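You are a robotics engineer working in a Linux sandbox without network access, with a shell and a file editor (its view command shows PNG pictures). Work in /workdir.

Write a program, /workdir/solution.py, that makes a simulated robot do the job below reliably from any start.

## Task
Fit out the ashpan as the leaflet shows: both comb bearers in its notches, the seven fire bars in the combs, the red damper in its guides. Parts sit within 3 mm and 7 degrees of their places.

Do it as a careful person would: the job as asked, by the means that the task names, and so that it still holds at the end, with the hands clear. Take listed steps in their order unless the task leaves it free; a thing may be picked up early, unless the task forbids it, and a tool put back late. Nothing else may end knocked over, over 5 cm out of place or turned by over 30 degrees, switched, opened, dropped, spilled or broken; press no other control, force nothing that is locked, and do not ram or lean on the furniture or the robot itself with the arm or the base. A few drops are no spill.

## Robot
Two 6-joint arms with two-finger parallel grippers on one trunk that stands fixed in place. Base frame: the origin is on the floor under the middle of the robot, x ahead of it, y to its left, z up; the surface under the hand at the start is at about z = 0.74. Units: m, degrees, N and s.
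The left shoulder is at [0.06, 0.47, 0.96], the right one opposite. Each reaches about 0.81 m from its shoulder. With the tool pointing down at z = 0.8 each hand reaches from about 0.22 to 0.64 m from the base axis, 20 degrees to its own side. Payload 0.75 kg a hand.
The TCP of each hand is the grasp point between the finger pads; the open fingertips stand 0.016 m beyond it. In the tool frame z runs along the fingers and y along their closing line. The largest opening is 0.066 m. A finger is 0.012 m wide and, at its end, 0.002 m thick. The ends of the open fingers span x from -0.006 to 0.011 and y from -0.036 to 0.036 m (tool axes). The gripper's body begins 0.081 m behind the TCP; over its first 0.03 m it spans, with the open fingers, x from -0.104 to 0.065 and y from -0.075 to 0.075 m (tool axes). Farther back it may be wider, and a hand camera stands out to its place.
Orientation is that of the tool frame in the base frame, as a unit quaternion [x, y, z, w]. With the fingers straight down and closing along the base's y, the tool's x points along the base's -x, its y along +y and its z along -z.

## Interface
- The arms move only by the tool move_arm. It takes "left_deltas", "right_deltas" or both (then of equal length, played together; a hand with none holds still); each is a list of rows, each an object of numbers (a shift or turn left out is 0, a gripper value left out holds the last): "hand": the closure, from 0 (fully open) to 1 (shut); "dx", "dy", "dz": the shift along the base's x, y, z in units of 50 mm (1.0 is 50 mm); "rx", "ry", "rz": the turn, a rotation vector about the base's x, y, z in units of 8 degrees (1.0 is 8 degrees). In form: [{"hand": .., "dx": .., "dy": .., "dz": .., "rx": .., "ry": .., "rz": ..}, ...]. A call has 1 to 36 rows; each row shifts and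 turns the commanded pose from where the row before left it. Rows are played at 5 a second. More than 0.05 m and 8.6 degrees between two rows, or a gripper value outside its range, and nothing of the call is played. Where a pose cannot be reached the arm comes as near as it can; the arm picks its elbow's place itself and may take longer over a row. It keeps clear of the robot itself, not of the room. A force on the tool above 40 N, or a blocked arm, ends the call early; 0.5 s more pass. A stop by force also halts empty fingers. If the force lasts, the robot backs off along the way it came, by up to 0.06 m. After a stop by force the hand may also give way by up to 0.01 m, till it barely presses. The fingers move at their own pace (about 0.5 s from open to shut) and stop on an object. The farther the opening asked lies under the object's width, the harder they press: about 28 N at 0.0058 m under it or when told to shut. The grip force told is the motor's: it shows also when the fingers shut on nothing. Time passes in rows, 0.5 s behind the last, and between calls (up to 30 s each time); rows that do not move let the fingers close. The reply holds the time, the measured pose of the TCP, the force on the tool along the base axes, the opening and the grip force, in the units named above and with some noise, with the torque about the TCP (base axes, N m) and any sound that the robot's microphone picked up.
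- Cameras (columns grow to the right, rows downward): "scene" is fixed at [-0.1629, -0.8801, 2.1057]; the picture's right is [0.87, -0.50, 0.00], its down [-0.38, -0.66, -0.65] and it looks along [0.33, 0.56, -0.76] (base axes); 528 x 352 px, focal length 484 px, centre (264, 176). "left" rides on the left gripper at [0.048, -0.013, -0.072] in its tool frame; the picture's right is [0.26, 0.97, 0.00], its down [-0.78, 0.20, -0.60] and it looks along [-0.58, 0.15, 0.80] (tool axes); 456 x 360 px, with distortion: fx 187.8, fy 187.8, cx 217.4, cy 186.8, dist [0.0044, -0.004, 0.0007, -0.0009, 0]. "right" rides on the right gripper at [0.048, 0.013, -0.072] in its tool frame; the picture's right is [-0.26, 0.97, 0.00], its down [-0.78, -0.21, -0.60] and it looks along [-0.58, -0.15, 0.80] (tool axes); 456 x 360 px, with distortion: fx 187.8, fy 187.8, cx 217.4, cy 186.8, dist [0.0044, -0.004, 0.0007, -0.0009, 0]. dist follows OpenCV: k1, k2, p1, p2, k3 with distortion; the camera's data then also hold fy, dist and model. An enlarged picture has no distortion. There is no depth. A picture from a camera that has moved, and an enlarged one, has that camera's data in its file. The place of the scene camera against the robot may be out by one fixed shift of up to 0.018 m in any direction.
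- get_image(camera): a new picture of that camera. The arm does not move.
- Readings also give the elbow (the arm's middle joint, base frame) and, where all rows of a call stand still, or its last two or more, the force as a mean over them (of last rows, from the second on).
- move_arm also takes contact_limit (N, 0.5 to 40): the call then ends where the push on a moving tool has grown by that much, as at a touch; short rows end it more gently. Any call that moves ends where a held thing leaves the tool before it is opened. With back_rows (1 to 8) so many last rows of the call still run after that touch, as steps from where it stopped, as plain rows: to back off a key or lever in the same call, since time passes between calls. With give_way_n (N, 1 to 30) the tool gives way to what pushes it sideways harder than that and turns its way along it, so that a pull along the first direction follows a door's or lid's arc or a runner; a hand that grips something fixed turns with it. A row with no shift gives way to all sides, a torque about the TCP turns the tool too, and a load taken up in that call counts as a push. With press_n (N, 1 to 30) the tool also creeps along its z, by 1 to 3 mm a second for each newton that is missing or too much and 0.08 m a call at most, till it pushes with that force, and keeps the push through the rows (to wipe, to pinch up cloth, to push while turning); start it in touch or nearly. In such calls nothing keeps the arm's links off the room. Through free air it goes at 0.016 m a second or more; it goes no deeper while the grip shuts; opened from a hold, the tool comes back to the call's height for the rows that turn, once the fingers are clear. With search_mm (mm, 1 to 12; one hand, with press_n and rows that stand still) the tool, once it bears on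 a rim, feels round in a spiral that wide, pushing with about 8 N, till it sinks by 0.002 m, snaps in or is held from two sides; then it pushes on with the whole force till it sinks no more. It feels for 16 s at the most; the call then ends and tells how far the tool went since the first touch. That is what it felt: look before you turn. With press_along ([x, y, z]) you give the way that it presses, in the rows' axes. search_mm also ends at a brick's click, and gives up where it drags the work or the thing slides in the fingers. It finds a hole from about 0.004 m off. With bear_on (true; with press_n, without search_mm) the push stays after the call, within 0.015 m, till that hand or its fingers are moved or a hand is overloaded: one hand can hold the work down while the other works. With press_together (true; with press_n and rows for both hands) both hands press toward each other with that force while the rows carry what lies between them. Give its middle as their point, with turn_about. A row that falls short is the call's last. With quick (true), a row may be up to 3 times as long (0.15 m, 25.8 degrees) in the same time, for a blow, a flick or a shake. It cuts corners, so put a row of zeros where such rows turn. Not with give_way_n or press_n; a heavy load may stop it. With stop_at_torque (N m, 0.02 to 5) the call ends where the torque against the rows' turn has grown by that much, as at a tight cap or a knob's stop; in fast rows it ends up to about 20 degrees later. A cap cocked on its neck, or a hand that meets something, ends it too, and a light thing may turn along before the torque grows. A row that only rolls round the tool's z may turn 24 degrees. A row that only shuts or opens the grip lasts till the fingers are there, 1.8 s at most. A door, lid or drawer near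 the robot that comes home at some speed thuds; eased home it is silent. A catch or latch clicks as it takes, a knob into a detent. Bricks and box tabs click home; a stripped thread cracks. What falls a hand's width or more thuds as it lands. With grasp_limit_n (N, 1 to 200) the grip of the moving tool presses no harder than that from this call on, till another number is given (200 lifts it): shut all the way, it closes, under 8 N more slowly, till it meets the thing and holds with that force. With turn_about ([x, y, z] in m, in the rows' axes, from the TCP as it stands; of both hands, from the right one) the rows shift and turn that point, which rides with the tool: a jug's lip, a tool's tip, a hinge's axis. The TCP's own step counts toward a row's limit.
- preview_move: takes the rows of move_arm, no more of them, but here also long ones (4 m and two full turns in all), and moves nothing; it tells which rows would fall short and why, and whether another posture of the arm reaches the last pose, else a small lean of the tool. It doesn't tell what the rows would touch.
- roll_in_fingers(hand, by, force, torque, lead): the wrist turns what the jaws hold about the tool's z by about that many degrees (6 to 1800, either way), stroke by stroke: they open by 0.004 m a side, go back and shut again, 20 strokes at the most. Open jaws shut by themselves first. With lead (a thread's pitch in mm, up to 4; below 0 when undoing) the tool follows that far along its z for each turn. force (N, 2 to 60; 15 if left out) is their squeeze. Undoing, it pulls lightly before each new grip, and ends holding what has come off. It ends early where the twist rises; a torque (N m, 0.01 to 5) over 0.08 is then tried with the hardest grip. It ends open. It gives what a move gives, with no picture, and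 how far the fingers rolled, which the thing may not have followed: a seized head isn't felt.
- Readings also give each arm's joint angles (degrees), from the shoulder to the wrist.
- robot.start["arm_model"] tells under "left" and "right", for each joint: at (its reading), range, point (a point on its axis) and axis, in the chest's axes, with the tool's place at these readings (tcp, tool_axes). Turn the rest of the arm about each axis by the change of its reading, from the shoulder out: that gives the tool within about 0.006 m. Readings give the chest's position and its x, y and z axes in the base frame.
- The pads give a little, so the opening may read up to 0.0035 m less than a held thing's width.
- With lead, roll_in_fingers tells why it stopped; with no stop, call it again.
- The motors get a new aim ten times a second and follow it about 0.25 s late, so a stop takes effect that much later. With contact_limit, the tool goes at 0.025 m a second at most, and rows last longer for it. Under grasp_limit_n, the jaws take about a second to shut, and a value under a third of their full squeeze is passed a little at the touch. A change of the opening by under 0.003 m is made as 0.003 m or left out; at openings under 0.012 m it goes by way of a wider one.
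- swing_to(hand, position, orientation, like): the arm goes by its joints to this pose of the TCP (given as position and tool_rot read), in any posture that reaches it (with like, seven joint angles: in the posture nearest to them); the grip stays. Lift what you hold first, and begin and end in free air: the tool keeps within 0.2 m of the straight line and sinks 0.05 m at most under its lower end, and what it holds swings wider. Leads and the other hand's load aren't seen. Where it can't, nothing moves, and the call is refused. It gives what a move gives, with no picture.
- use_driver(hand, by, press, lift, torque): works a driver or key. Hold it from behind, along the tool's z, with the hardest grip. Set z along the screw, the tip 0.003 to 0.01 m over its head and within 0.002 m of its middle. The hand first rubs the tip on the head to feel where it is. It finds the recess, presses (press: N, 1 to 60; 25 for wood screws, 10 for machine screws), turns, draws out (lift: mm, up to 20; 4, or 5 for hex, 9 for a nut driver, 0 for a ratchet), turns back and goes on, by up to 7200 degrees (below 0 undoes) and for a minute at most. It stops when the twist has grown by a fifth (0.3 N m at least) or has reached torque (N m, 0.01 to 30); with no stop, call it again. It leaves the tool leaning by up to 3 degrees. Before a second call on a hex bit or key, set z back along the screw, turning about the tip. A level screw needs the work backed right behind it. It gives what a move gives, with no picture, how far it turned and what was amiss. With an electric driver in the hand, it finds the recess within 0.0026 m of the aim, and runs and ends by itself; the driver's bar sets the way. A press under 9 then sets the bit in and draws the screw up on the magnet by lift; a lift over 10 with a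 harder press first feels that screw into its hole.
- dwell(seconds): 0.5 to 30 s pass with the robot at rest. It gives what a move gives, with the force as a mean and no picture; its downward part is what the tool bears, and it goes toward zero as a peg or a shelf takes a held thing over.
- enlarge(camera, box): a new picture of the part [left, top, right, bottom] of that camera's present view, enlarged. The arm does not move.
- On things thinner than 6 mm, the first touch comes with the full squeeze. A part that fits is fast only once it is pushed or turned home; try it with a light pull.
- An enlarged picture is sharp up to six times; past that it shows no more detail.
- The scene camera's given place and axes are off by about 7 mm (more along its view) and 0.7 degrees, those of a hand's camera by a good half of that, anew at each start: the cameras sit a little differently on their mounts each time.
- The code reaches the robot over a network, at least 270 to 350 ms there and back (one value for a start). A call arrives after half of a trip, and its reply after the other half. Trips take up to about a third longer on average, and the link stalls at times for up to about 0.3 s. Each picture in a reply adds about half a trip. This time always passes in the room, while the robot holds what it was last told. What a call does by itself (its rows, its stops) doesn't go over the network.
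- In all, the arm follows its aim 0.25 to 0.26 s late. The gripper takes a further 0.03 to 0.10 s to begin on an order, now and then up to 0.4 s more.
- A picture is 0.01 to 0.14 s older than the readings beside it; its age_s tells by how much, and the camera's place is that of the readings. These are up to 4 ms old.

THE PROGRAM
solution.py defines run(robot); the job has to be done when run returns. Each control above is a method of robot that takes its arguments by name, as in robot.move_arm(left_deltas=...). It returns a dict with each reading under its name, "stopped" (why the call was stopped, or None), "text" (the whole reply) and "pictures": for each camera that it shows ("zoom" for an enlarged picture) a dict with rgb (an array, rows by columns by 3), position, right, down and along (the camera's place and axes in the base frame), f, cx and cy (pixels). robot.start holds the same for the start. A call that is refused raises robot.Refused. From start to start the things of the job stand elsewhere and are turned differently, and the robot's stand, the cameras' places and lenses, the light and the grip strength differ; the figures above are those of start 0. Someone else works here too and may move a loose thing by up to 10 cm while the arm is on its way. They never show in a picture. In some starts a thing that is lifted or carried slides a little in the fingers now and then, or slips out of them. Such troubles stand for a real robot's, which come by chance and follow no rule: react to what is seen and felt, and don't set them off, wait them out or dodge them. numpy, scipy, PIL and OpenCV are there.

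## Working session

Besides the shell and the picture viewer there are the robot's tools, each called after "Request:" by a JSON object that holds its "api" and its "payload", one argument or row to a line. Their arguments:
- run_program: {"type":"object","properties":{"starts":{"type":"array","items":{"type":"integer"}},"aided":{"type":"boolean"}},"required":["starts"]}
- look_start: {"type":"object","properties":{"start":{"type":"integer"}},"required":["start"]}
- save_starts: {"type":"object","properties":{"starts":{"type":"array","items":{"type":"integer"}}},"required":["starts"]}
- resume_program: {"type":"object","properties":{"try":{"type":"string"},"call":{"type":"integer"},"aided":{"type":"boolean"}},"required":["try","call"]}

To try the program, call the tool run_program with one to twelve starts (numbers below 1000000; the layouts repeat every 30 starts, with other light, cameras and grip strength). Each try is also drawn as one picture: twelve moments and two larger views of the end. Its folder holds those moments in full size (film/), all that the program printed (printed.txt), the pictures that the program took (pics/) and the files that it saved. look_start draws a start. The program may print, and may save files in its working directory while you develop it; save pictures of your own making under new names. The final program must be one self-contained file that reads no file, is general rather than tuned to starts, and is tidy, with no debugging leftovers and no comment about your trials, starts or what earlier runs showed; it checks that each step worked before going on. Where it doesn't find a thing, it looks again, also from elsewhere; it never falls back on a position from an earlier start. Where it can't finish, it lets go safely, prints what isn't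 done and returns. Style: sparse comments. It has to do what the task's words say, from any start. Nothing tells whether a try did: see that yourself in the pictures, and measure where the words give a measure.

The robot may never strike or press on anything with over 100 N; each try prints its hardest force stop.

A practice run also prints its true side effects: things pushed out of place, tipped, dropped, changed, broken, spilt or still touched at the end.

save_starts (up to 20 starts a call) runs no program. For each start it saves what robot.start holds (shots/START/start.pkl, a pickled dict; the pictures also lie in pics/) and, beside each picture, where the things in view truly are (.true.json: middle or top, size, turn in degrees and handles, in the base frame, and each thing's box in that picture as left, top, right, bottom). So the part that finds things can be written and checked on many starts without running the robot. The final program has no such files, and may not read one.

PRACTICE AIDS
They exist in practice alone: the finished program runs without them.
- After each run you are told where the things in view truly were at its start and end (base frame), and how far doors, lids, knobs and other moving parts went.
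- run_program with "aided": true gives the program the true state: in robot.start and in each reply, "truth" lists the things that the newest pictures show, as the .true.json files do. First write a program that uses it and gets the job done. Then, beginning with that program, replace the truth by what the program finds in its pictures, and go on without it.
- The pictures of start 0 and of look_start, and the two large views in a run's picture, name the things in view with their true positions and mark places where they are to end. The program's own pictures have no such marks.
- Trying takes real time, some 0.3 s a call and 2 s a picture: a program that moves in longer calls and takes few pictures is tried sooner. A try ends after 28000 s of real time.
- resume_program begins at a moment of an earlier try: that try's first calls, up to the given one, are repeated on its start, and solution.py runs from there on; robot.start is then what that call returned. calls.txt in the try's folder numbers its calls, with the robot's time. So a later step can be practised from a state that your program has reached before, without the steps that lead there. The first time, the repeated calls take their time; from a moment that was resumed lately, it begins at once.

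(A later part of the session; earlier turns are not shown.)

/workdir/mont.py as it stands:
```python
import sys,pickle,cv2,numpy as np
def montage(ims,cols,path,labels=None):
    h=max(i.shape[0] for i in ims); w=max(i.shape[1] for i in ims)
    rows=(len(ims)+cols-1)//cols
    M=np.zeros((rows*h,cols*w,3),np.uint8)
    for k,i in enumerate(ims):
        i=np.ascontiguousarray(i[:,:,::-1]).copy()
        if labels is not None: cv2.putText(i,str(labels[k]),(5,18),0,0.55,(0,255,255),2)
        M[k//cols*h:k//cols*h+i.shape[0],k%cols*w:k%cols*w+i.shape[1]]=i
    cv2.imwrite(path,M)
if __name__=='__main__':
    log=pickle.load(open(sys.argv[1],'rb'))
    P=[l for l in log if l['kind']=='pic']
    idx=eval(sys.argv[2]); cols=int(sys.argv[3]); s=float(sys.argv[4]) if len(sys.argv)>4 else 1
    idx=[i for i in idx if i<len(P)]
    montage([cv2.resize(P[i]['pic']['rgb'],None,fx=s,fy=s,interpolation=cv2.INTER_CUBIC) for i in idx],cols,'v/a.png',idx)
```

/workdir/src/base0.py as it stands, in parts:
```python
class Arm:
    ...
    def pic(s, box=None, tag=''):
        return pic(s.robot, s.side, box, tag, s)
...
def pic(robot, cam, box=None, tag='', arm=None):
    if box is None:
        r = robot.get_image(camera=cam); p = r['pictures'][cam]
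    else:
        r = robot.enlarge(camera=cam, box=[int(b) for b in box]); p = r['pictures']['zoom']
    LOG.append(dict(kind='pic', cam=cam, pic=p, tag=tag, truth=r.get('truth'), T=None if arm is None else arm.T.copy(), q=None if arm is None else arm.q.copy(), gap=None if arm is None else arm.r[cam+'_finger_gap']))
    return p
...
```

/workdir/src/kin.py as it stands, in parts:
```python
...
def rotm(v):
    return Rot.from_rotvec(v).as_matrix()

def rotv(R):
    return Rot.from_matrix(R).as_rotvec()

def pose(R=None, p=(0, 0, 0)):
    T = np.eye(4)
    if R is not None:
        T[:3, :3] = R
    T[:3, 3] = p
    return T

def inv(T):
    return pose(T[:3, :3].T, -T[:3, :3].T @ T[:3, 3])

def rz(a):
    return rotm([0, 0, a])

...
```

View /workdir/v/a.png

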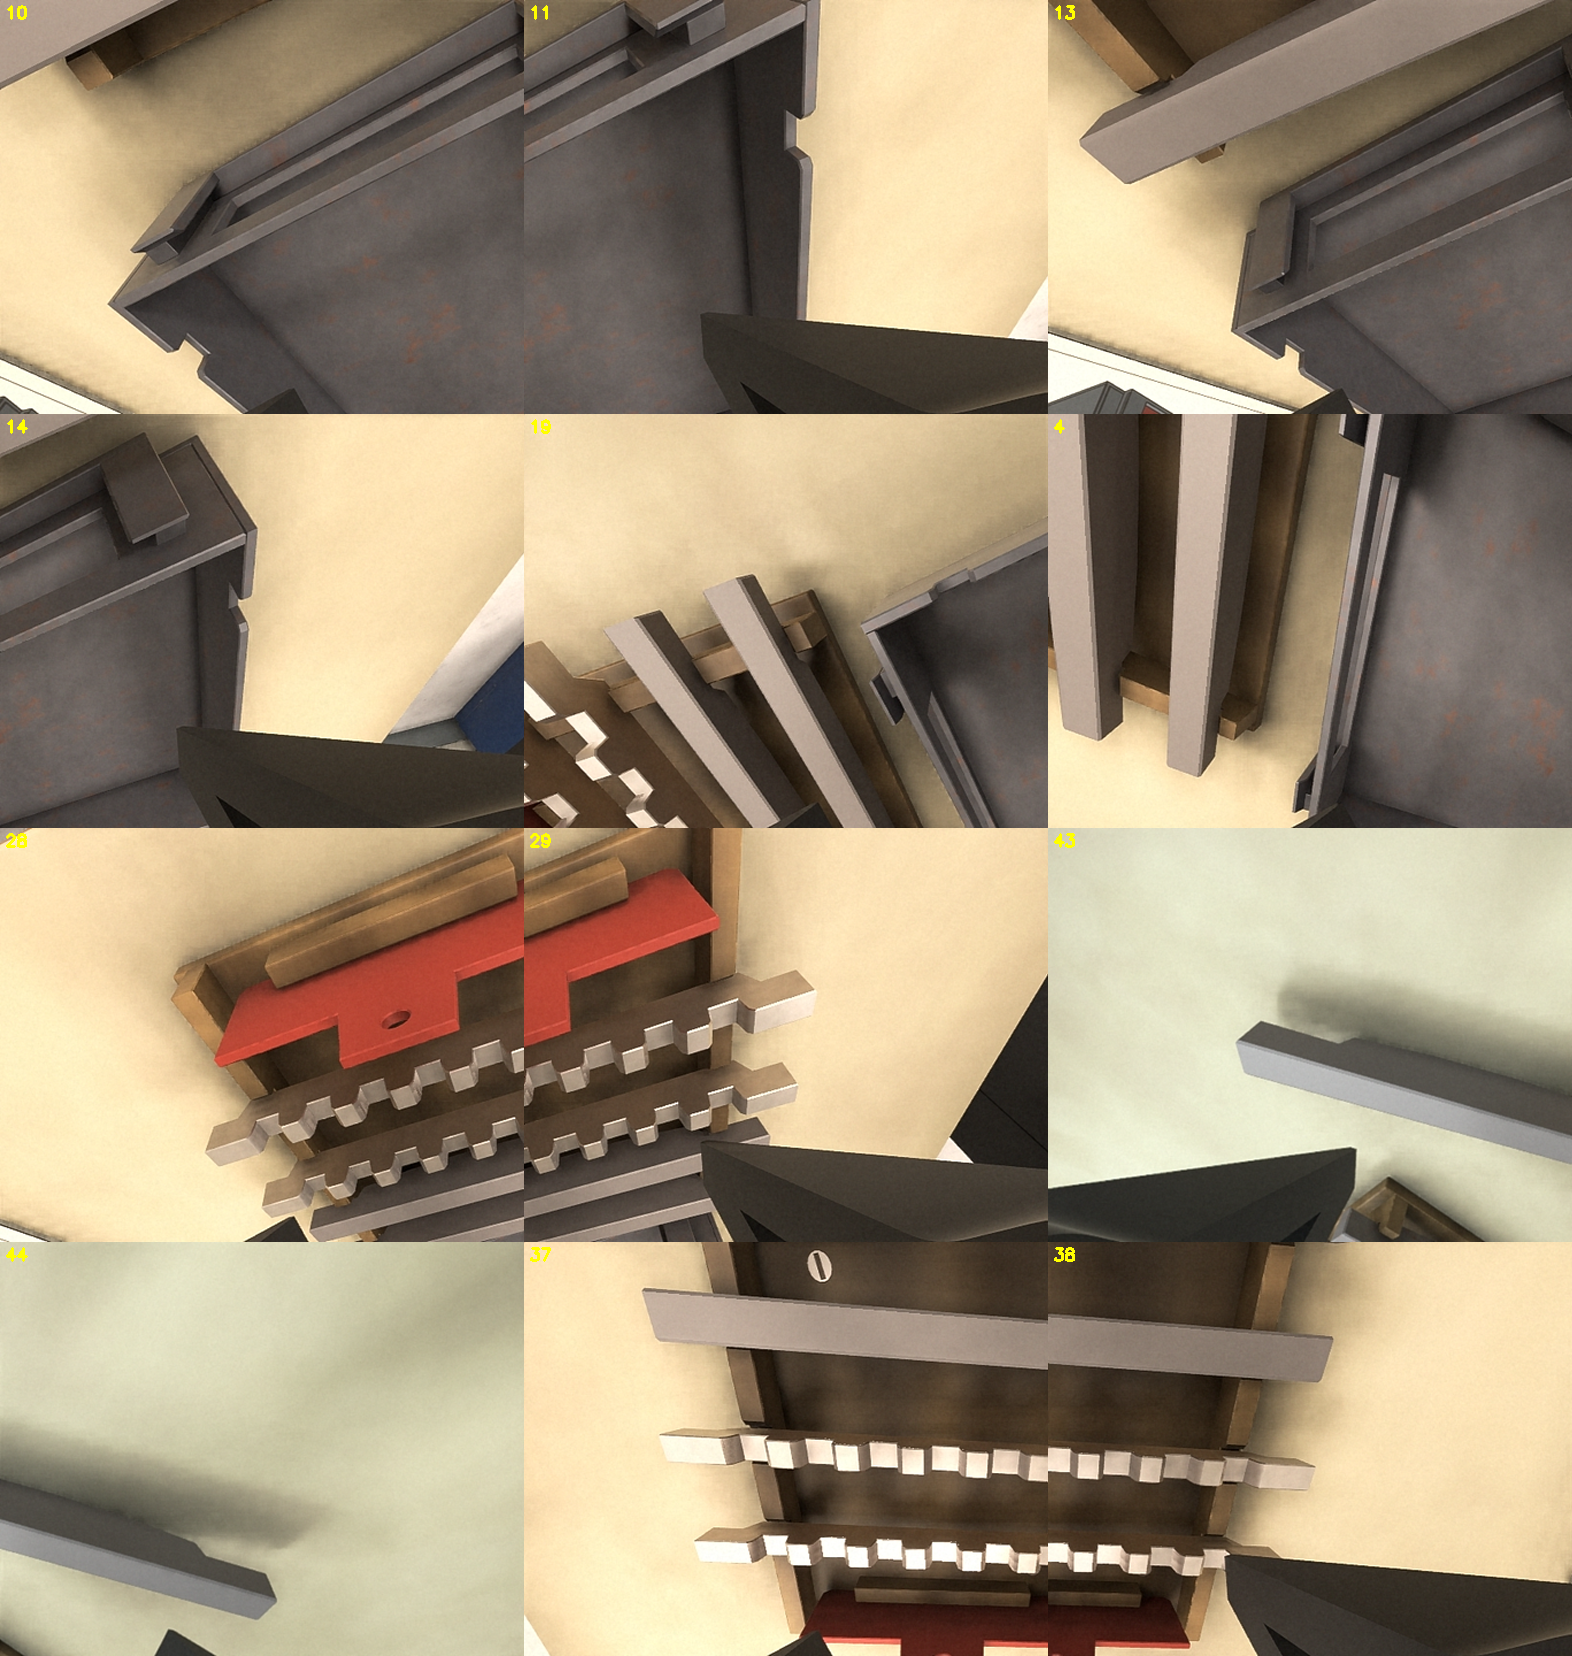

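```bash
cd /workdir; cat > dev_cad.py <<'E'
import numpy as np, sys, cv2, pickle
sys.path.insert(0,'src')
from kin import *
from scipy.spatial import ConvexHull
from mont import montage

def box(x0,x1,y0,y1,z0,z1):
    return np.array([[x,y,z] for x in (x0,x1) for y in (y0,y1) for z in (z0,z1)],float)
def prism_x(prof,y0,y1):   # profile in (x,z)
    return np.array([[x,y,z] for x,z in prof for y in (y0,y1)],float)
def prism_y(prof,x0,x1):   # profile in (y,z)
    return np.array([[x,y,z] for y,z in prof for x in (x0,x1)],float)
def mirror(v,ax):
    v=v.copy(); v[:,ax]*=-1; return v

P0=dict(W=81,Lh=91,t=3,H=50,fl=3,ny=66,nw=4.6,nd=6,nc=2,ncz=2,tf=3,wx=48,wz0=12,wz1=36,gx0=50,gx1=58,gx2=64,gy1=5,gy2=7,gz=40,sill=5,
  bl=85,bw=6,bw2=4,bh=12,bx0=61,bx1=58,bz1=20,bz=28,
  cl=88,ct=4,cH=25,cz=12,cx0=77,cx1=74,cp=21,cs=5.5,cd=7,cc=1.5,ccz=2.5,
  dl=57,dt=1.5,dh=44,dH=68,dx=16,dc=3)
def pan(p):
    W,L,t,H=p['W'],p['Lh'],p['t'],p['H']; z=H-p['nd']; ny,nw,nc,ncz=p['ny'],p['nw'],p['nc'],p['ncz']
    half=[box(W-t,W,-L,L,0,z),
      prism_y([(-ny+nw,z),(ny-nw,z),(ny-nw,H-ncz),(ny-nw-nc,H),(-ny+nw+nc,H),(-ny+nw,H-ncz)],W-t,W)]
    e=prism_y([(ny+nw,z),(L,z),(L,H),(ny+nw+nc,H),(ny+nw,H-ncz)],W-t,W)
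    half+=[e,mirror(e,1),box(p['wx'],W-t,-L,-L+p['tf'],p['wz0'],p['wz1']),
      box(p['gx1'],p['gx2'],-L-p['gy1'],-L,p['sill'],p['gz']),box(p['gx0'],p['gx2'],-L-p['gy2'],-L-p['gy1'],p['sill'],p['gz'])]
    return half+[mirror(h,0) for h in half]+[box(-W+t,W-t,-L+p['tf'],L-t,0,p['fl']),box(-W+t,W-t,L-t,L,0,H),
      box(-W+t,W-t,-L,-L+p['tf'],0,p['wz0']),box(-W+t,W-t,-L,-L+p['tf'],p['wz1'],H),box(-p['gx2'],p['gx2'],-L-p['gy2'],-L,0,p['sill'])]
def bar(p):   # origin: middle of the top
    w=lambda z:p['bw']+(p['bw2']-p['bw'])*z/p['bz']
    pts=lambda prof:np.array([[s*x,t*w(z),-z] for x,z in prof for s in(1,-1) for t in (1,-1)])
    return [pts([(p['bl'],0),(p['bl'],p['bh'])]),pts([(p['bx0'],p['bh']),(p['bx1'],p['bz1']),(p['bx1']/2,p['bz1']*.25+p['bz']*.75),(3,p['bz'])])]
def comb(p):
    t,d,s,c,cz=p['ct'],p['cd'],p['cs'],p['cc'],p['ccz']; cp=p['cp']
    out=[prism_x([(-p['cx0'],-p['cz']),(p['cx0'],-p['cz']),(p['cx1'],-p['cH']),(-p['cx1'],-p['cH'])],-t,t),box(-p['cl'],p['cl'],-t,t,-p['cz'],-d)]
    for k in range(-3,3):
        a,b=k*cp+s,(k+1)*cp-s
        out.append(prism_x([(a,-d),(b,-d),(b,-cz),(b-c,0),(a+c,0),(a,-cz)],-t,t))
    a=3*cp+s
    e=prism_x([(a,-d),(p['cl'],-d),(p['cl'],0),(a+c,0),(a,-cz)],-t,t)
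    return out+[e,mirror(e,0)]
def damper(p):
    l,t,c=p['dl'],p['dt'],p['dc']; z=p['dh']-p['dH']; H=p['dH']
    return [prism_x([(-l,z),(l,z),(l,-H+c),(l-c,-H),(-l+c,-H),(-l,-H+c)],-t,t),box(-p['dx'],p['dx'],-t,t,z,0)]

class Shape:
    def __init__(s,pieces):
        pieces=[p/1000 for p in pieces]
        planes=[];cand=[];off=0
        for v in pieces:
            eq=ConvexHull(v).equations
            eq=eq[np.unique(eq.round(5),axis=0,return_index=True)[1]]
            planes.append(eq)
            on=np.abs(v@eq[:,:3].T+eq[:,3])<1e-7
            for i in range(len(v)):
                for j in range(i):
                    if (on[i]&on[j]).sum()>=2 and np.linalg.norm(v[i]-v[j])>1e-5: cand.append((off+i,off+j))
            off+=len(v)
        k=max(map(len,planes))
        s.planes=np.array([np.vstack([e]+[e[:1]]*(k-len(e))) for e in planes])
        s.V=np.vstack(pieces)
        s.lo,s.hi=s.V.min(0),s.V.max(0)
        I,J,Tt=[],[],[]
        ang=(np.arange(24)+.37)*np.pi/12
        seen=set()
        for i,j in cand:
            a,b=s.V[i],s.V[j]; L=np.linalg.norm(b-a); d=(b-a)/L
            n=max(1,int(round(L/0.002))); t=(np.arange(n)+.5)/n
            u=np.cross(d,[.3,.5,.8]);u/=np.linalg.norm(u);w=np.cross(d,u)
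            ring=5e-5*(np.cos(ang)[:,None]*u+np.sin(ang)[:,None]*w)
            pts=a+t[:,None]*(b-a)
            c=s.inside((pts[:,None]+ring).reshape(-1,3)).reshape(n,24).sum(1)
            for tt,cc,pp in zip(t,c,pts):
                key=tuple((pp*1e4).round().astype(int))
                if cc<24 and abs(cc-12)>1 and key not in seen:
                    seen.add(key); I.append(i);J.append(j);Tt.append(tt)
        s.I,s.J,s.t=np.array(I),np.array(J),np.array(Tt)
        s.P=s.points(s.V); s.D=s.V[s.J]-s.V[s.I]; s.D/=np.linalg.norm(s.D,axis=1)[:,None]
    def points(s,V): return V[s.I]+s.t[:,None]*(V[s.J]-V[s.I])
    def inside(s,P):
        return ((s.planes[:,:,:3]@P.T+s.planes[:,:,3:]).max(1)<1e-9).any(0)
    def cast(s,o,d):
        num=-(s.planes[:,:,:3]@o+s.planes[:,:,3])[:,:,None]
        den=s.planes[:,:,:3]@d.T
        with np.errstate(all='ignore'):
            t=num/den
        tin=np.where(den<0,t,-np.inf).max(1); tout=np.where(den>=0,t,np.inf).min(1)
        return np.where((tin<tout)&(tin>0),tin,np.inf).min(0)

def campose(p): return pose(Rot.from_matrix(np.array([p['right'],p['down'],p['along']]).T).as_matrix(),p['position'])
def project(p,Pc):
    x=Pc[:,:2]/np.maximum(Pc[:,2:],1e-3)
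    if 'dist' in p:
        k1,k2,p1,p2,k3=p['dist']; r=np.minimum((x**2).sum(1),4); a,b=x.T
        g=1+k1*r+k2*r*r
        x=np.c_[a*g+2*p1*a*b+p2*(r+2*a*a),b*g+p1*(r+2*b*b)+2*p2*a*b]
    return x*p['f']+[p['cx'],p['cy']]
def visible(bodies,Tc,k):
    sh,T=bodies[k]; Pw=sh.P@T[:3,:3].T+T[:3,3]; o=Tc[:3,3]
    d=Pw-o; L=np.linalg.norm(d,axis=1); d/=L[:,None]
    vis=np.ones(len(Pw),bool)
    for s2,T2 in bodies:
        Ti=inv(T2); idx=np.flatnonzero(vis)
        vis[idx]&=s2.cast(Ti[:3,:3]@o+Ti[:3,3],d[idx]@Ti[:3,:3].T)>L[idx]-2e-4
    return vis&((Pw-o)@Tc[:3,2]>0.02)
def draw(p,Tc,bodies,s=2):
    im=cv2.resize(p['rgb'],None,fx=s,fy=s,interpolation=cv2.INTER_CUBIC)
    for k,(sh,T) in enumerate(bodies):
        v=visible(bodies,Tc,k); M=inv(Tc)@T
        for u in project(p,sh.P[v]@M[:3,:3].T+M[:3,3])*s:
            if 0<=u[0]<im.shape[1] and 0<=u[1]<im.shape[0]: im[int(u[1]),int(u[0])]=(0,255,0); im[int(u[1]),max(0,int(u[0])-1)]=(0,255,0)
    return im
def world(truth,S):
    B=[]
    for t in truth:
        R=rz(np.radians(t['yaw'])); c=np.array(t['centre'])
        if t['name']=='ashpan': B.append(('pan',pose(R,c+R@[0,0.0035,-0.025])))
        elif t['name']=='fire bar': B.append(('bar',pose(R,c+[0,0,.014])))
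        elif t['name']=='comb bearer': B.append(('comb',pose(R,[c[0],c[1],t['foot_top_z'][1]])))
        elif t['name']=='damper slide': B.append(('damper',pose(R,c+[0,0,.034])))
    return B
FN=dict(pan=pan,bar=bar,comb=comb,damper=damper)
if __name__=='__main__':
    log=pickle.load(open('runs/007_start4/log.pkl','rb'))
    S={k:Shape(f(P0)) for k,f in FN.items()}
    B=[(S[k],T) for k,T in world(log[0]['start']['truth'],S)]
    P=[l for l in log if l['kind']=='pic']
    montage([draw(P[i]['pic'],campose(P[i]['pic']),B,1) for i in (0,3,6,9,18,21,27,36,39,42,51,54)],4,'v/a.png')
E
python3 dev_cad.py
```

```text
(no output)
```

View /workdir/v/a.png

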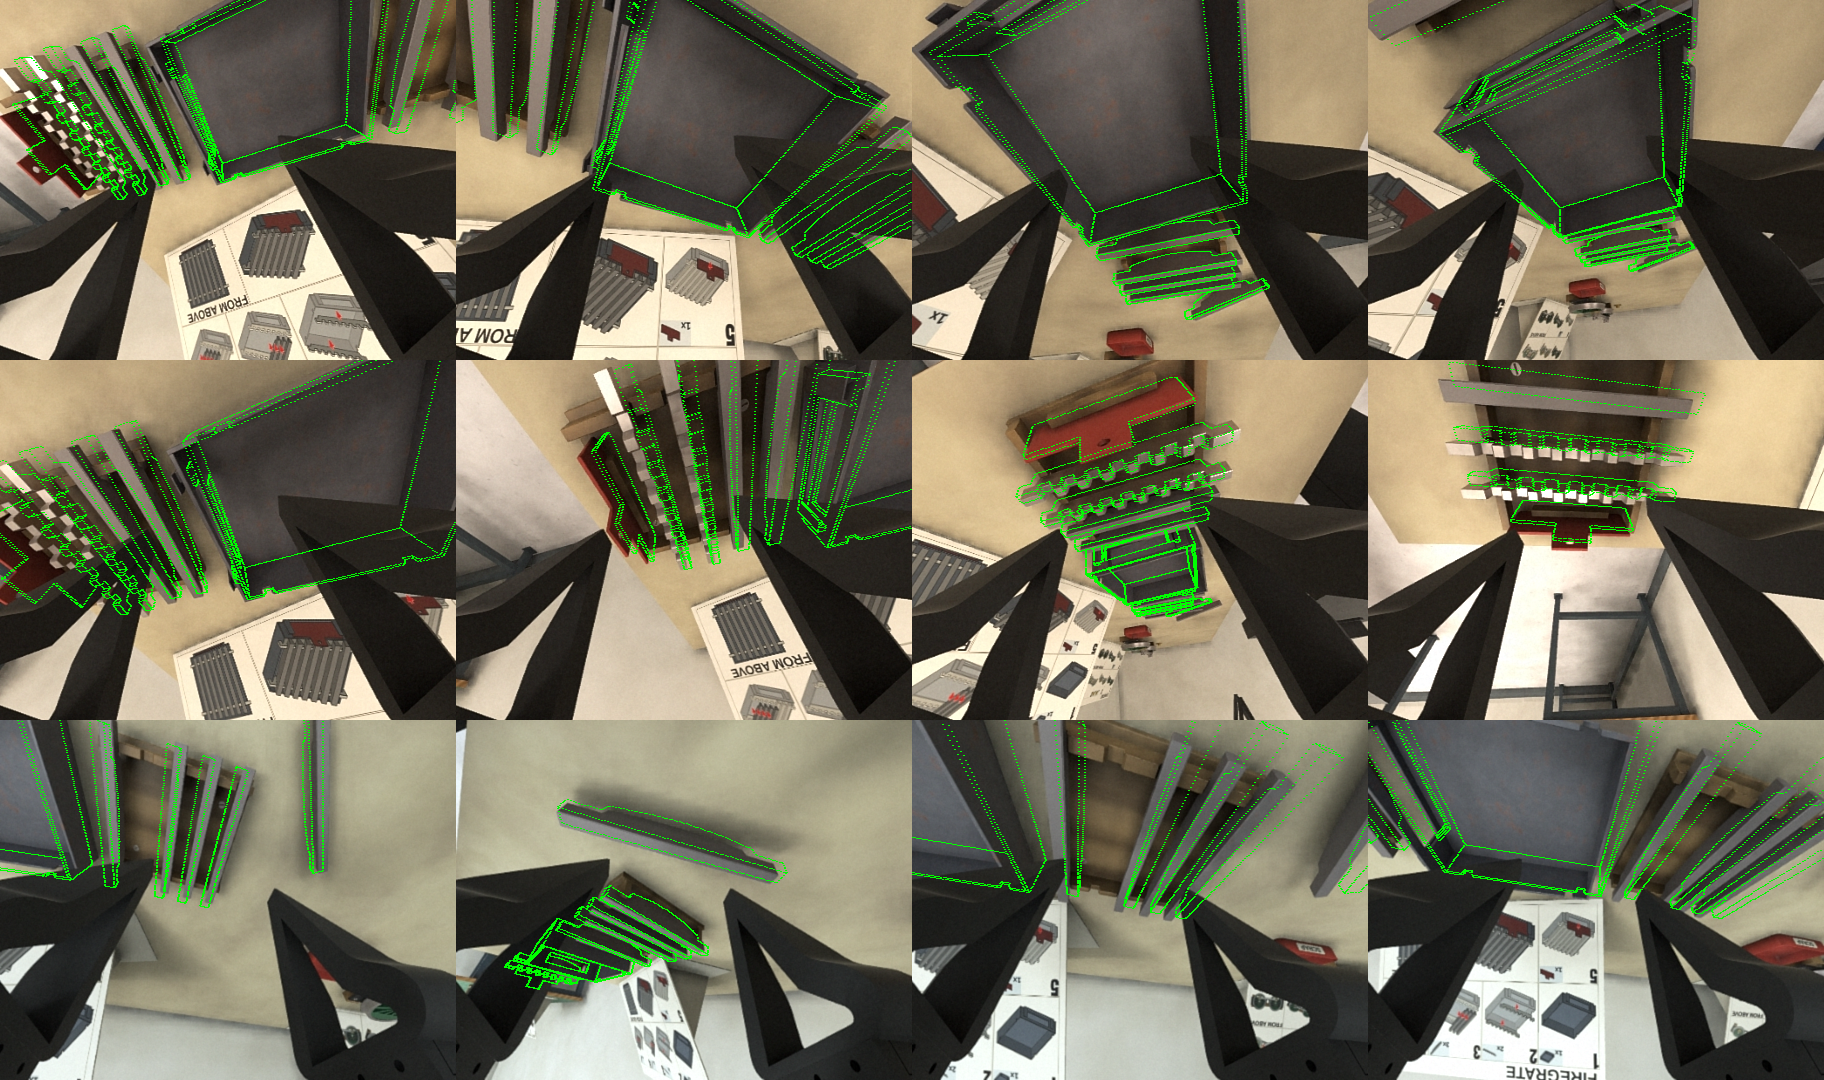

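```bash
cd /workdir; cat > dev_ba.py <<'E'
from dev_cad import *
from scipy.ndimage import gaussian_filter1d, maximum_filter1d
import scipy.sparse as sp
rng=np.random.default_rng(0)
class Pic:
    def __init__(s,p,mask=None):
        s.p=p; s.T0=campose(p)
        im=p['rgb'].astype(np.float32)
        s.lin=cv2.GaussianBlur(im,(0,0),0.7)
        s.log=cv2.GaussianBlur(np.log(im+25),(0,0),0.9)
        s.mask=np.ones(im.shape[:2],bool) if mask is None else mask
def sample(img,u):
    sh=u.shape[:-1]; u=u.reshape(-1,2).astype(np.float32); n=len(u); pad=-n%1024
    u=np.vstack([u,np.zeros((pad,2),np.float32)]).reshape(-1,1024,2)-.5
    return cv2.remap(img,u,None,cv2.INTER_LINEAR,borderMode=cv2.BORDER_REPLICATE).reshape(-1,3)[:n].reshape(*sh,3)
def edges(pic,Tc,bodies,use=None):
    out=[]
    for k,(sh,T) in enumerate(bodies):
        if use is not None and k not in use: continue
        M=inv(Tc)@T; Pc=sh.P@M[:3,:3].T+M[:3,3]; u=project(pic.p,Pc)
        h,w=pic.mask.shape
        ok=(Pc[:,2]>.02)&(u[:,0]>3)&(u[:,0]<w-3)&(u[:,1]>3)&(u[:,1]<h-3)
        if not ok.any(): continue
        ok[ok]=pic.mask[u[ok,1].astype(int),u[ok,0].astype(int)]
        ok&=visible(bodies,Tc,k)
        idx=np.flatnonzero(ok); Pc=Pc[idx];u=u[idx]
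        t=project(pic.p,Pc+sh.D[idx]@M[:3,:3].T*1e-3)-u; ln=np.linalg.norm(t,axis=1); t/=ln[:,None]
        n=np.c_[-t[:,1],t[:,0]]
        g=np.c_[n,-(n*Pc[:,:2]).sum(1)/Pc[:,2]]*(pic.p['f']/Pc[:,2:])@Tc[:3,:3].T
        out.append(dict(k=np.full(len(idx),k),idx=idx,u=u,n=n,t=t,g=g,Pw=Pc@Tc[:3,:3].T+Tc[:3,3],w=np.minimum(1,ln*2/4)))
    if not out: return None
    E={k:np.concatenate([o[k] for o in out]) for k in out[0]}
    # crowding
    from scipy.spatial import cKDTree
    tr=cKDTree(E['u']); pr=tr.query_pairs(6,output_type='ndarray'); E['crowd']=np.zeros(len(E['u']),bool)
    if len(pr):
        a,b=pr.T; off=np.abs(((E['u'][a]-E['u'][b])*E['n'][a]).sum(1)); par=np.abs((E['n'][a]*E['n'][b]).sum(1))>.9
        bad=par&(off>.3)&(off<3); E['crowd'][a[bad]]=True;E['crowd'][b[bad]]=True
    return E
def profiles(img,E,R,half=2):
    s=np.arange(-R-1,R+2); a=np.linspace(-half,half,3)
    u=E['u'][:,None,None]+s[None,:,None,None]*E['n'][:,None,None]+a[None,None,:,None]*E['t'][:,None,None]
    v=sample(img,u)
    gn=np.linalg.norm((v[:,2:]-v[:,:-2]).mean(2),axis=-1)/2
    gt=np.linalg.norm(v[:,1:-1,2]-v[:,1:-1,0],axis=-1)/(2*half)
    return gn,gt
def move(T,d,c):
    R=rotm(d[3:]); return pose(R,c+d[:3]-R@c)@T
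def coarse(pic,Tc,bodies,c,sig,R=40):
    E=edges(pic,Tc,bodies); sel=rng.random(len(E['u']))<E['w']*min(1,700/E['w'].sum()); E={k:v[sel] for k,v in E.items()}
    gn,gt=profiles(pic.log,E,R); S=np.maximum(0,gn**2-6*gt**2)/(gn**2+.03**2)*(gn>=maximum_filter1d(gn,3,axis=1))
    J=-np.c_[E['g'],np.cross(E['Pw']-c,E['g'])]
    X=rng.normal(size=(3000,6))*sig; sp_=1
    for b in (6,4,3,2,1.5,1,1):
        D=np.max([np.roll(S,k,1)*np.exp(-.5*(k/b)**2) for k in range(-int(2*b),int(2*b)+1)],0); D-=D.mean(1,keepdims=True); D[:,[0,-1]]=0
        H=np.linalg.inv(J.T@J/len(J)/b**2*6+np.diag(1/sig**2)); Lc=np.linalg.cholesky(H)
        for it in range(3):
            o=np.clip(np.rint(X@J.T+R),0,2*R).astype(int)
            sc=D[np.arange(len(J)),o].mean(1)-.002*((X/sig)**2).sum(1)
            top=np.argsort(-sc)[:60]; best=X[top[0]]
            X=np.vstack([X[top],np.repeat(X[top],12,0)+rng.normal(size=(720,6))@Lc.T])
    return move(Tc,best,c),sc.max()
def match(pic,E,r):
    R=int(np.ceil(r))+1
    gn,gt=profiles(pic.lin,E,R,1.5)
    pk=(gn[:,1:-1]>=gn[:,2:])&(gn[:,1:-1]>gn[:,:-2])&(gn[:,1:-1]>2.5*gt[:,1:-1])&(gn[:,1:-1]>2.5)
    with np.errstate(all='ignore'):
        off=np.arange(-R+1,R)+.5*(gn[:,:-2]-gn[:,2:])/(gn[:,:-2]-2*gn[:,1:-1]+gn[:,2:])
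    off=np.where(pk,off,99)
    sc=pk*gn[:,1:-1]/(gn[:,1:-1]+8)*np.maximum(0,1-(off/r)**2)**2
    j=sc.argmax(1); i=np.arange(len(j))
    return np.where(sc[i,j]>0,off[i,j],0),sc[i,j]*E['w']*np.where(E['crowd'],.15,1)
def fingermask(P,cam):
    ims=np.array([l['pic']['rgb'].max(2) for l in P if l['cam']==cam and 'dist' in l['pic']])
    m=(np.percentile(ims,85,axis=0)<75).astype(np.uint8); m=cv2.morphologyEx(m,cv2.MORPH_OPEN,np.ones((3,3)))
    n,lab,st,_=cv2.connectedComponentsWithStats(m); out=np.zeros_like(m)
    for k in range(1,n):
        if st[k,4]>3000: cv2.fillConvexPoly(out,cv2.convexHull(np.argwhere(lab==k)[:,::-1].astype(np.int32)),1)
    return cv2.dilate(out,np.ones((9,9)))
def zmask(m,p0,p):
    s=p['f']/p0['f']; A=np.array([[s,0,p['cx']-s*p0['cx']],[0,s,p['cy']-s*p0['cy']]])
    return cv2.warpAffine(m,A,p['rgb'].shape[1::-1])==0
if __name__=='__main__':
    log=pickle.load(open('runs/007_start4/log.pkl','rb'))
    S={k:Shape(f(P0)) for k,f in FN.items()}
    W=world(log[0]['start']['truth'],S); B=[(S[k],T) for k,T in W]
    P=[l for l in log if l['kind']=='pic']
    fm={c:fingermask(P,c) for c in('left','right')}
    views=[];ims=[]
    for i in range(0,len(P),3):
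        pics=[Pic(P[i+j]['pic'],zmask(fm[P[i]['cam']],P[i]['pic'],P[i+j]['pic'])) for j in range(3)]
        Tc=pics[0].T0; c=P[i]['T'][:3,3]
        Tc,sc=coarse(pics[0],Tc,B,c,np.r_[[.005]*3,[.04]*3]); Tc,sc=coarse(pics[0],Tc,B,c,np.r_[[.002]*3,[.012]*3],20)
        Ed=Tc@inv(pics[0].T0)
        print(i,round(sc,2),((Ed@P[i]['T'])[:3,3]-c).round(4)*1e3,np.degrees(rotv(Ed[:3,:3])).round(1))
        views.append(dict(pics=pics,E=Ed,l=P[i])); ims.append(draw(pics[0].p,Tc,B,1))
    pickle.dump((views,W),open('ba0.pkl','wb'))
    montage(ims,4,'v/a.png',range(0,99,3))
E
time python3 dev_ba.py
```

```text
0 0.37 [-0.6  8.2 -4.9] [ 1.4 -0.8 -1.9]
3 0.43 [-2.2  8.5 -4.4] [ 0.7 -1.2 -2.2]
6 0.47 [-4.4  6.9 -5.6] [ 0.7 -1.9 -2.3]
9 0.39 [-2.3  6.8 -3.2] [ 0.  -1.3 -2.5]
12 0.39 [-2.4  4.5 -2.5] [-0.9 -1.1 -2.9]
15 0.44 [-2.3 10.7 -2.2] [ 2.8  0.1 -0.8]
18 0.41 [-0.5  7.5 -4.7] [ 1.5 -0.8 -1.9]
21 0.41 [ 1.2  6.5 -2.4] [ 1.7 -0.8 -1.5]
24 0.37 [-2.4  9.9 -1.9] [ 3.2  0.4 -0.2]
27 0.31 [-1.   2.2 -2.3] [-1.3 -1.1 -2.2]
30 0.2 [-2.1  5.1 -7.4] [-1.8 -0.8 -2.6]
33 0.36 [ 0.9  3.1 -5.9] [ 2.1 -0.8 -2. ]
36 0.35 [ 0.5  4.  -3. ] [ 1.3 -2.6 -1.8]
39 0.5 [-5.9 -5.2  1.8] [-0.3 -3.1  0.6]
42 0.39 [-7.5 -0.9 -2.1] [ 0.7 -3.1  2.5]
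45 0.27 [  0.2   5.  -12.6] [-1.8  1.   0.7]
48 0.28 [-7.5 -5.3  1.9] [ 0.4  2.5 -0. ]
51 0.43 [-14.4   5.8  -0.1] [2.4 0.5 0.8]
54 0.45 [-14.6   6.3   0.5] [ 2.4 -0.2  1.2]
real	0m6.888s
user	0m11.297s
sys	0m1.086s
```

View /workdir/v/a.png

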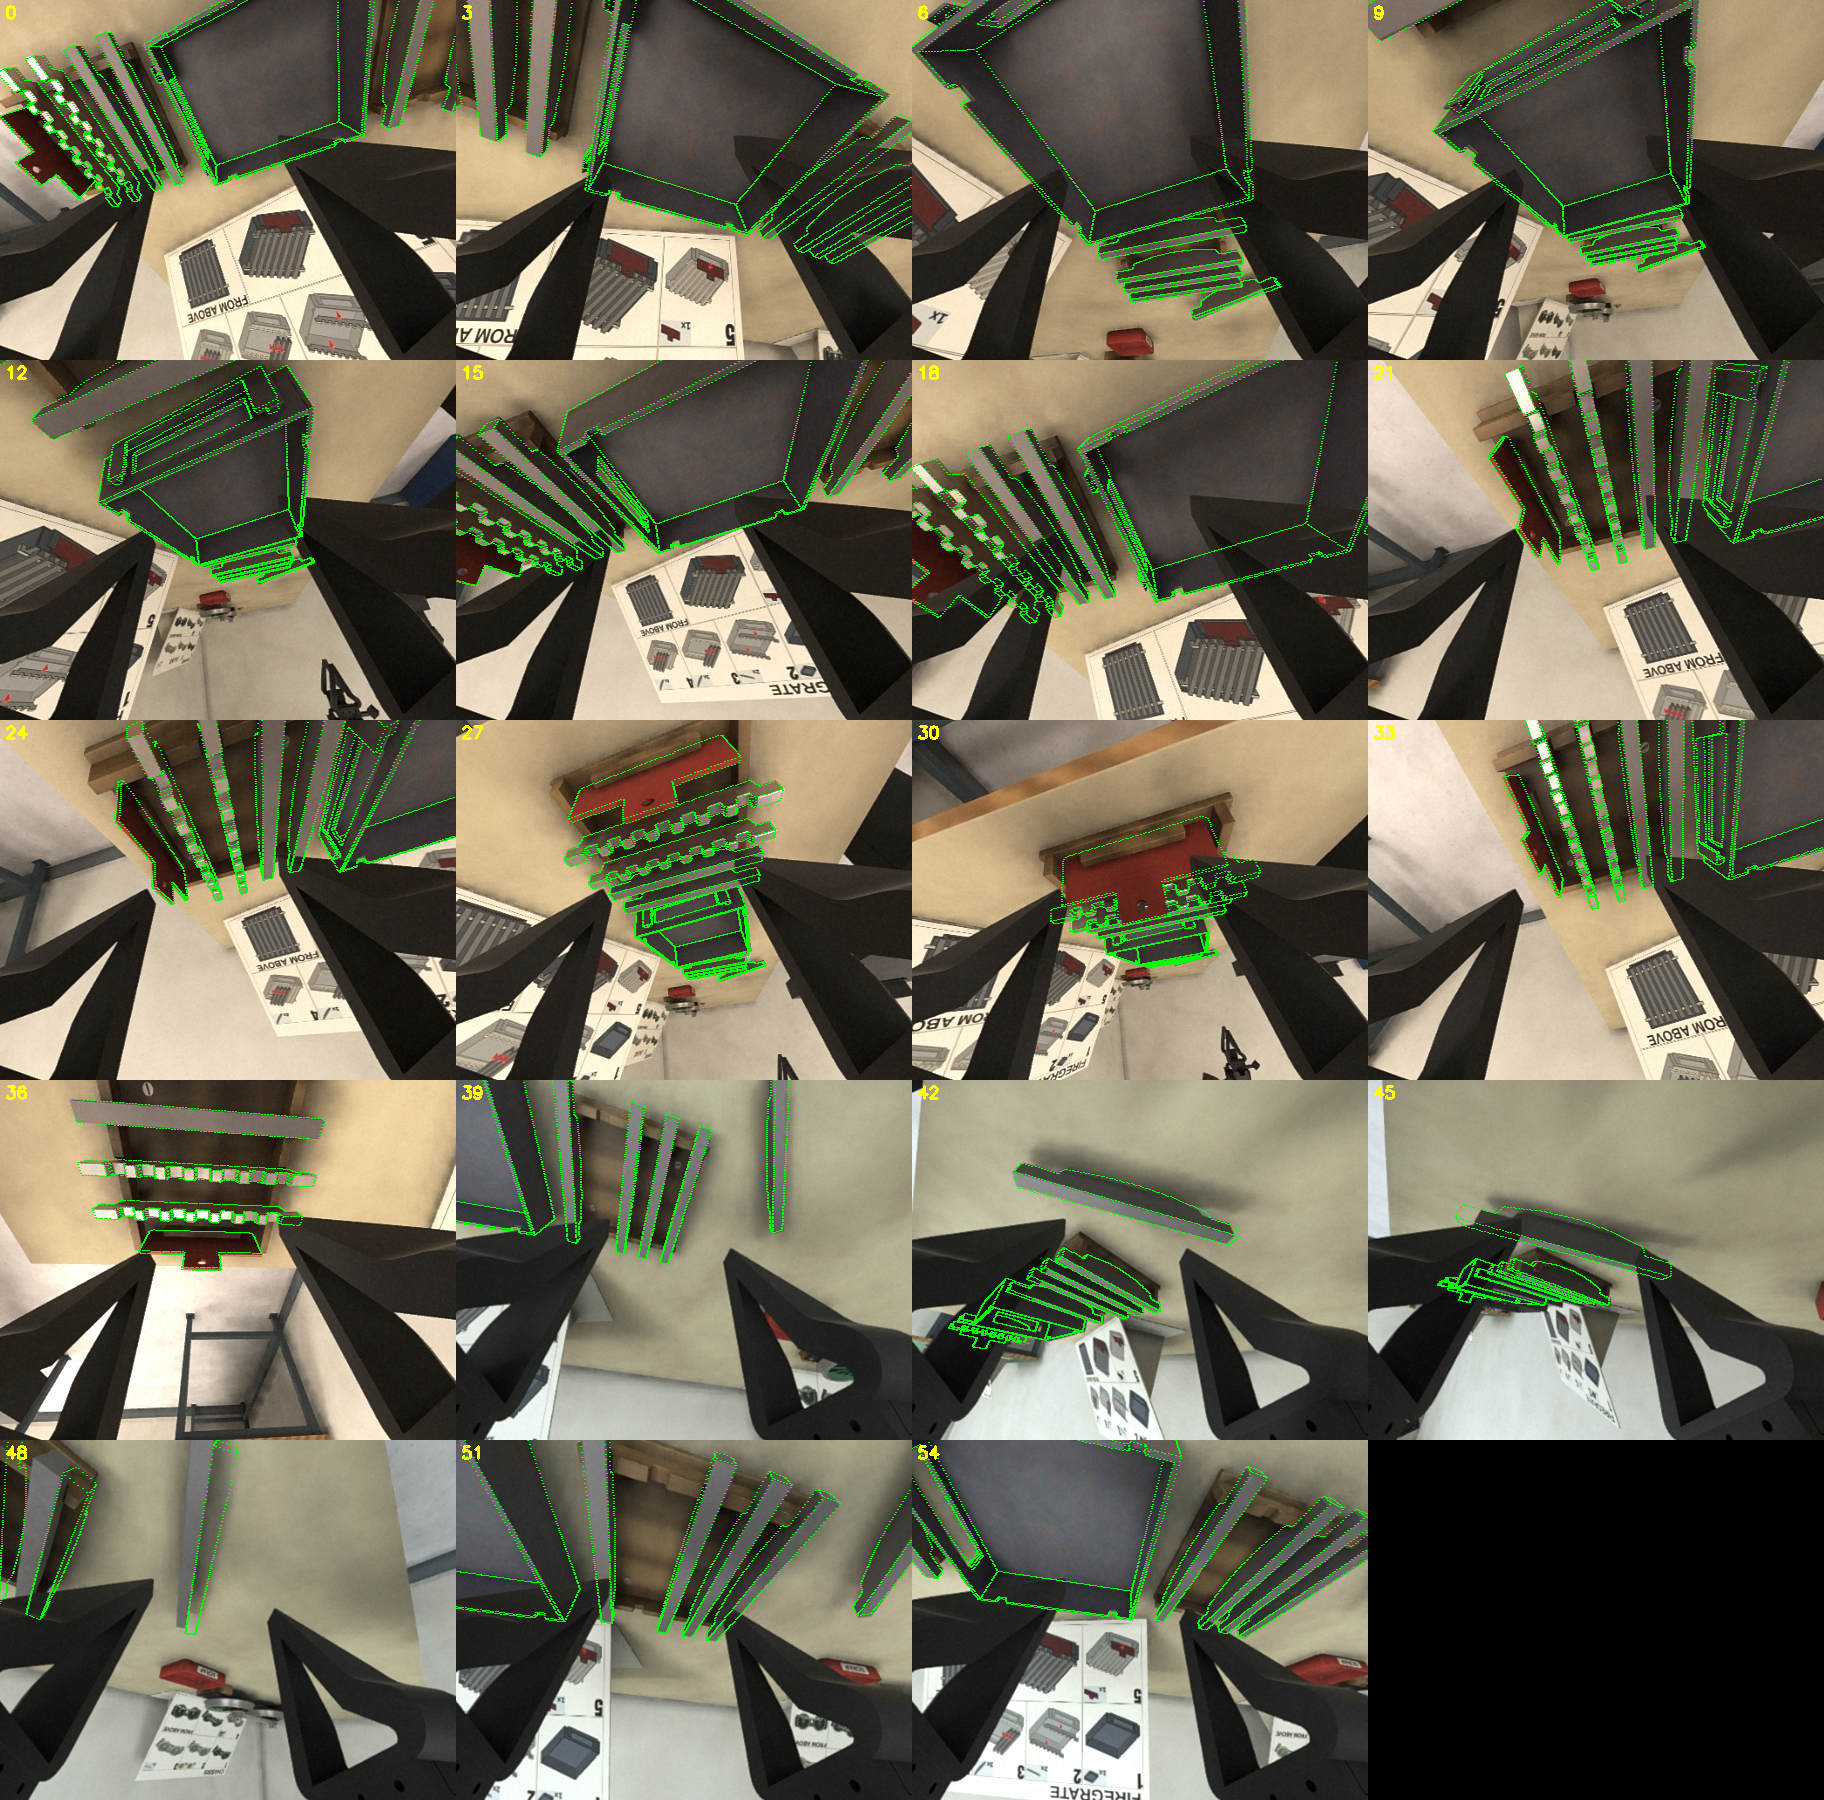

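```bash
cd /workdir; cat >> dev_cad.py <<'E'
P0.update(rW=75,rL=87,rb=8,rx0=64,rx1=72,rH=32,rs=26,rw=6,rc=2,rl=82,kx=40,ky0=2.5,ky1=10,kH=20,rw2=5,rs2=35)
def rack(p,mixed=False):
    out=[box(-p['rW'],p['rW'],-p['rL'],p['rL'],0,p['rb'])]; H,s,c=p['rH'],p['rs'],p['rc']
    r=[box(p['rx0'],p['rx1'],-p['rl'],p['rl'],p['rb'],s)]
    for k in range(-3,3):
        a,b=k*33+p['rw'],(k+1)*33-p['rw']; ca=cb=c
        if k==-3: a,ca=-p['rl'],.01
        if k==2: b,cb=p['rl'],.01
        r.append(prism_y([(a,s),(b,s),(b,H-c),(b-cb,H),(a+ca,H),(a,H-c)],p['rx0'],p['rx1']))
    return out+r+[mirror(x,0) for x in r]
FN['rack']=rack
E
cat > dev_ba2.py <<'E'
from dev_ba import *
import glob,json
from scipy.sparse.linalg import spsolve
def run_ba(views,W,Pm,radii,fixed=(),kinds=None,sigs=None):
    names=[k for k in Pm if k not in fixed]
    W0=[T.copy() for k,T in W]
    for r in radii:
        S={k:Shape(FN[k](Pm)) for k in set(k for k,T in W)}
        dP={}
        for k in S:
            L=[]
            for n in names:
                q=dict(Pm); q[n]+=1e-3
                L.append((S[k].points(np.vstack(FN[k](q))/1000)-S[k].P)/1e-3)
            dP[k]=np.array(L)
        B=[(S[k],T) for k,T in W]
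        N=len(names)+6*len(W)+6*len(views); H=np.zeros((N,N)); g=np.zeros(N); res=[]
        for vi,v in enumerate(views):
            for pic in v['pics']:
                Tc=v['E']@pic.T0; E=edges(pic,Tc,B,[i for i,(k,T) in enumerate(W) if kinds is None or k in kinds])
                if E is None: continue
                off,w=match(pic,E,r*(1 if 'dist' in pic.p else 1.5))
                J=np.zeros((len(off),N)); o=len(names)+6*len(W)+6*vi
                J[:,o:o+6]=-np.c_[E['g'],np.cross(E['Pw']-v['c'],E['g'])]
                for b,(k,T) in enumerate(W):
                    m=np.flatnonzero(E['k']==b)
                    if not len(m): continue
                    o=len(names)+6*b
                    J[m,o:o+6]=np.c_[E['g'][m],np.cross(E['Pw'][m]-T[:3,3],E['g'][m])]
                    J[m,:len(names)]=np.einsum('pnk,nk->np',dP[k][:,E['idx'][m]],E['g'][m]@T[:3,:3])
                H+=J.T@(J*w[:,None]); g+=J.T@(w*off); res.append(np.c_[off,w])
        res=np.vstack(res); n=len(names)
        pr=np.r_[np.full(n,1/1.5**2),np.zeros(6*len(W)),np.tile(np.r_[[1/.003**2]*3,[1/.01**2]*3],len(views))]
        for b,(k,T) in enumerate(W):
            s=np.r_[.001,.001,.0003,.002,.002,.008]/5
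            if k=='pan': s=np.r_[.001,.001,1e-6,1e-5,1e-5,.002]
            if k=='rack': s=np.r_[.002,.005,1e-6,1e-5,1e-5,1e-5]
            if k=='bar' and T[2,3]<.773: s=np.r_[.001,.001,.001,.01,.04,.02]
            o=n+6*b; pr[o:o+6]=1/s**2
            g[o:o+6]-=np.r_[T[:3,3]-W0[b][:3,3],rotv(T[:3,:3]@W0[b][:3,:3].T)]/s**2
        C=np.linalg.inv(H+np.diag(pr)); d=C@g
        for i,nm in enumerate(names): Pm[nm]+=d[i]
        for b,(k,T) in enumerate(W): W[b]=(k,move(T,d[n+6*b:n+6*b+6],T[:3,3]))
        for vi,v in enumerate(views): o=n+6*len(W)+6*vi; v['E']=move(v['E'],d[o:o+6],v['c'])
        print(r,'rms',np.sqrt((res[:,0]**2*res[:,1]).sum()/res[:,1].sum()).round(3),res[:,1].sum().round())
    print(' '.join('%s=%.2f(%.2f)'%(nm,Pm[nm],np.sqrt(C[i,i])) for i,nm in enumerate(names)))
    for k,T in W: print(k,(T[:3,3]*1e3).round(1),np.degrees(rotv(T[:3,:3])).round(2))
    return B
if __name__=='__main__':
    views,W=pickle.load(open('ba0.pkl','rb'))
    views=[v for i,v in enumerate(views) if i not in (16,)]
    for v in views: v['c']=v['l']['T'][:3,3]
    S={k:Shape(f(P0)) for k,f in FN.items()}
    pics=[]
    for i in (6,7,8):
        p={k:(np.array(v) if isinstance(v,list) else v) for k,v in json.load(open(f'runs/005_start4/pics/00{i}_zoom.json')).items()}
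        p['rgb']=cv2.imread(f'runs/005_start4/pics/00{i}_zoom.png')[:,:,::-1].copy(); pics.append(Pic(p))
    c=np.array([.445,-.1,.77]); Tc,sc=coarse(pics[1],pics[1].T0,[(S[k],T) for k,T in W],c,np.r_[[.01]*3,[.01]*3],50); print(sc)
    Tc,sc=coarse(pics[0],Tc,[(S[k],T) for k,T in W],c,np.r_[[.003]*3,[.01]*3],20); print(sc)
    views.append(dict(pics=pics,E=Tc@inv(pics[0].T0),c=c))
    Pm=dict(P0)
    B=run_ba(views,W,Pm,[6,6,5,4,4,3,3,2,2,2])
    pickle.dump((views,W,Pm),open('ba1.pkl','wb'))
    ims=[]
    for vi,j in ((3,1),(3,2),(4,1),(4,2),(9,1),(9,2),(14,1),(-1,1),(-1,2)):
        v=views[vi];pic=v['pics'][j]; ims.append(draw(pic.p,v['E']@pic.T0,B,1.25))
    montage(ims,3,'v/a.png')
E
time python3 dev_ba2.py
```

```text
0.18925605230134476
0.32251504075400683
6 rms 1.357 21823.0
6 rms 0.948 22594.0
5 rms 0.75 22537.0
4 rms 0.62 22299.0
4 rms 0.6 22423.0
3 rms 0.493 21855.0
3 rms 0.482 21786.0
2 rms 0.388 20923.0
2 rms 0.386 21165.0
2 rms 0.373 21778.0
W=80.94(0.04) Lh=90.93(0.04) t=2.74(0.02) H=50.14(0.03) fl=3.19(0.06) ny=64.92(0.05) nw=4.78(0.05) nd=10.11(0.09) nc=1.35(0.11) ncz=1.71(0.20) tf=2.82(0.02) wx=48.22(0.05) wz0=12.03(0.05) wz1=38.70(0.05) gx0=51.14(0.05) gx1=57.82(0.12) gx2=65.78(0.06) gy1=4.53(0.05) gy2=7.13(0.02) gz=41.93(0.10) sill=3.55(0.05) bl=85.02(0.05) bw=5.92(0.01) bw2=2.32(0.04) bh=15.01(0.07) bx0=60.04(0.15) bx1=56.62(0.19) bz1=22.38(0.12) bz=26.99(0.09) cl=88.04(0.06) ct=3.89(0.01) cH=24.50(0.06) cz=14.55(0.11) cx0=76.86(0.19) cx1=72.77(0.21) cp=21.02(0.01) cs=5.08(0.02) cd=9.11(0.04) cc=1.92(0.03) ccz=2.08(0.08) dl=56.84(0.06) dt=1.40(0.02) dh=45.07(0.14) dH=68.93(0.15) dx=15.83(0.06) dc=5.06(0.34) rW=75.00(1.50) rL=87.00(1.50) rb=8.00(1.50) rx0=64.00(1.50) rx1=72.00(1.50) rH=32.00(1.50) rs=26.00(1.50) rw=6.00(1.50) rc=2.00(1.50) rl=82.00(1.50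) kx=40.00(1.50) ky0=2.50(1.50) ky1=10.00(1.50) kH=20.00(1.50) rw2=5.00(1.50) rs2=35.00(1.50)
pan [450.5 -57.6 740. ] [-0.   -0.    5.44]
comb [ 445.  -257.   787.1] [0.03 0.01 0.  ]
comb [ 445.  -290.1  787.1] [ 0.02 -0.    0.01]
bar [445.1 213.  778. ] [ 0.01  0.   -0.01]
bar [445. 180. 778.] [0.   0.   0.03]
bar [445.  147.1 778. ] [0.01 0.01 0.03]
bar [369.3 303.7 767.7] [ 0.37 -2.28 33.49]
bar [445.1  81.1 777.9] [ 0.01 -0.   -0.05]
bar [ 445.  -191.   777.8] [ 0.01  0.   -0.03]
bar [ 445.  -224.   777.8] [ 0.   -0.01 -0.03]
damper [ 444.9 -323.1  816.1] [0.01 0.01 0.05]
real	0m13.714s
user	0m24.774s
sys	0m0.701s
```

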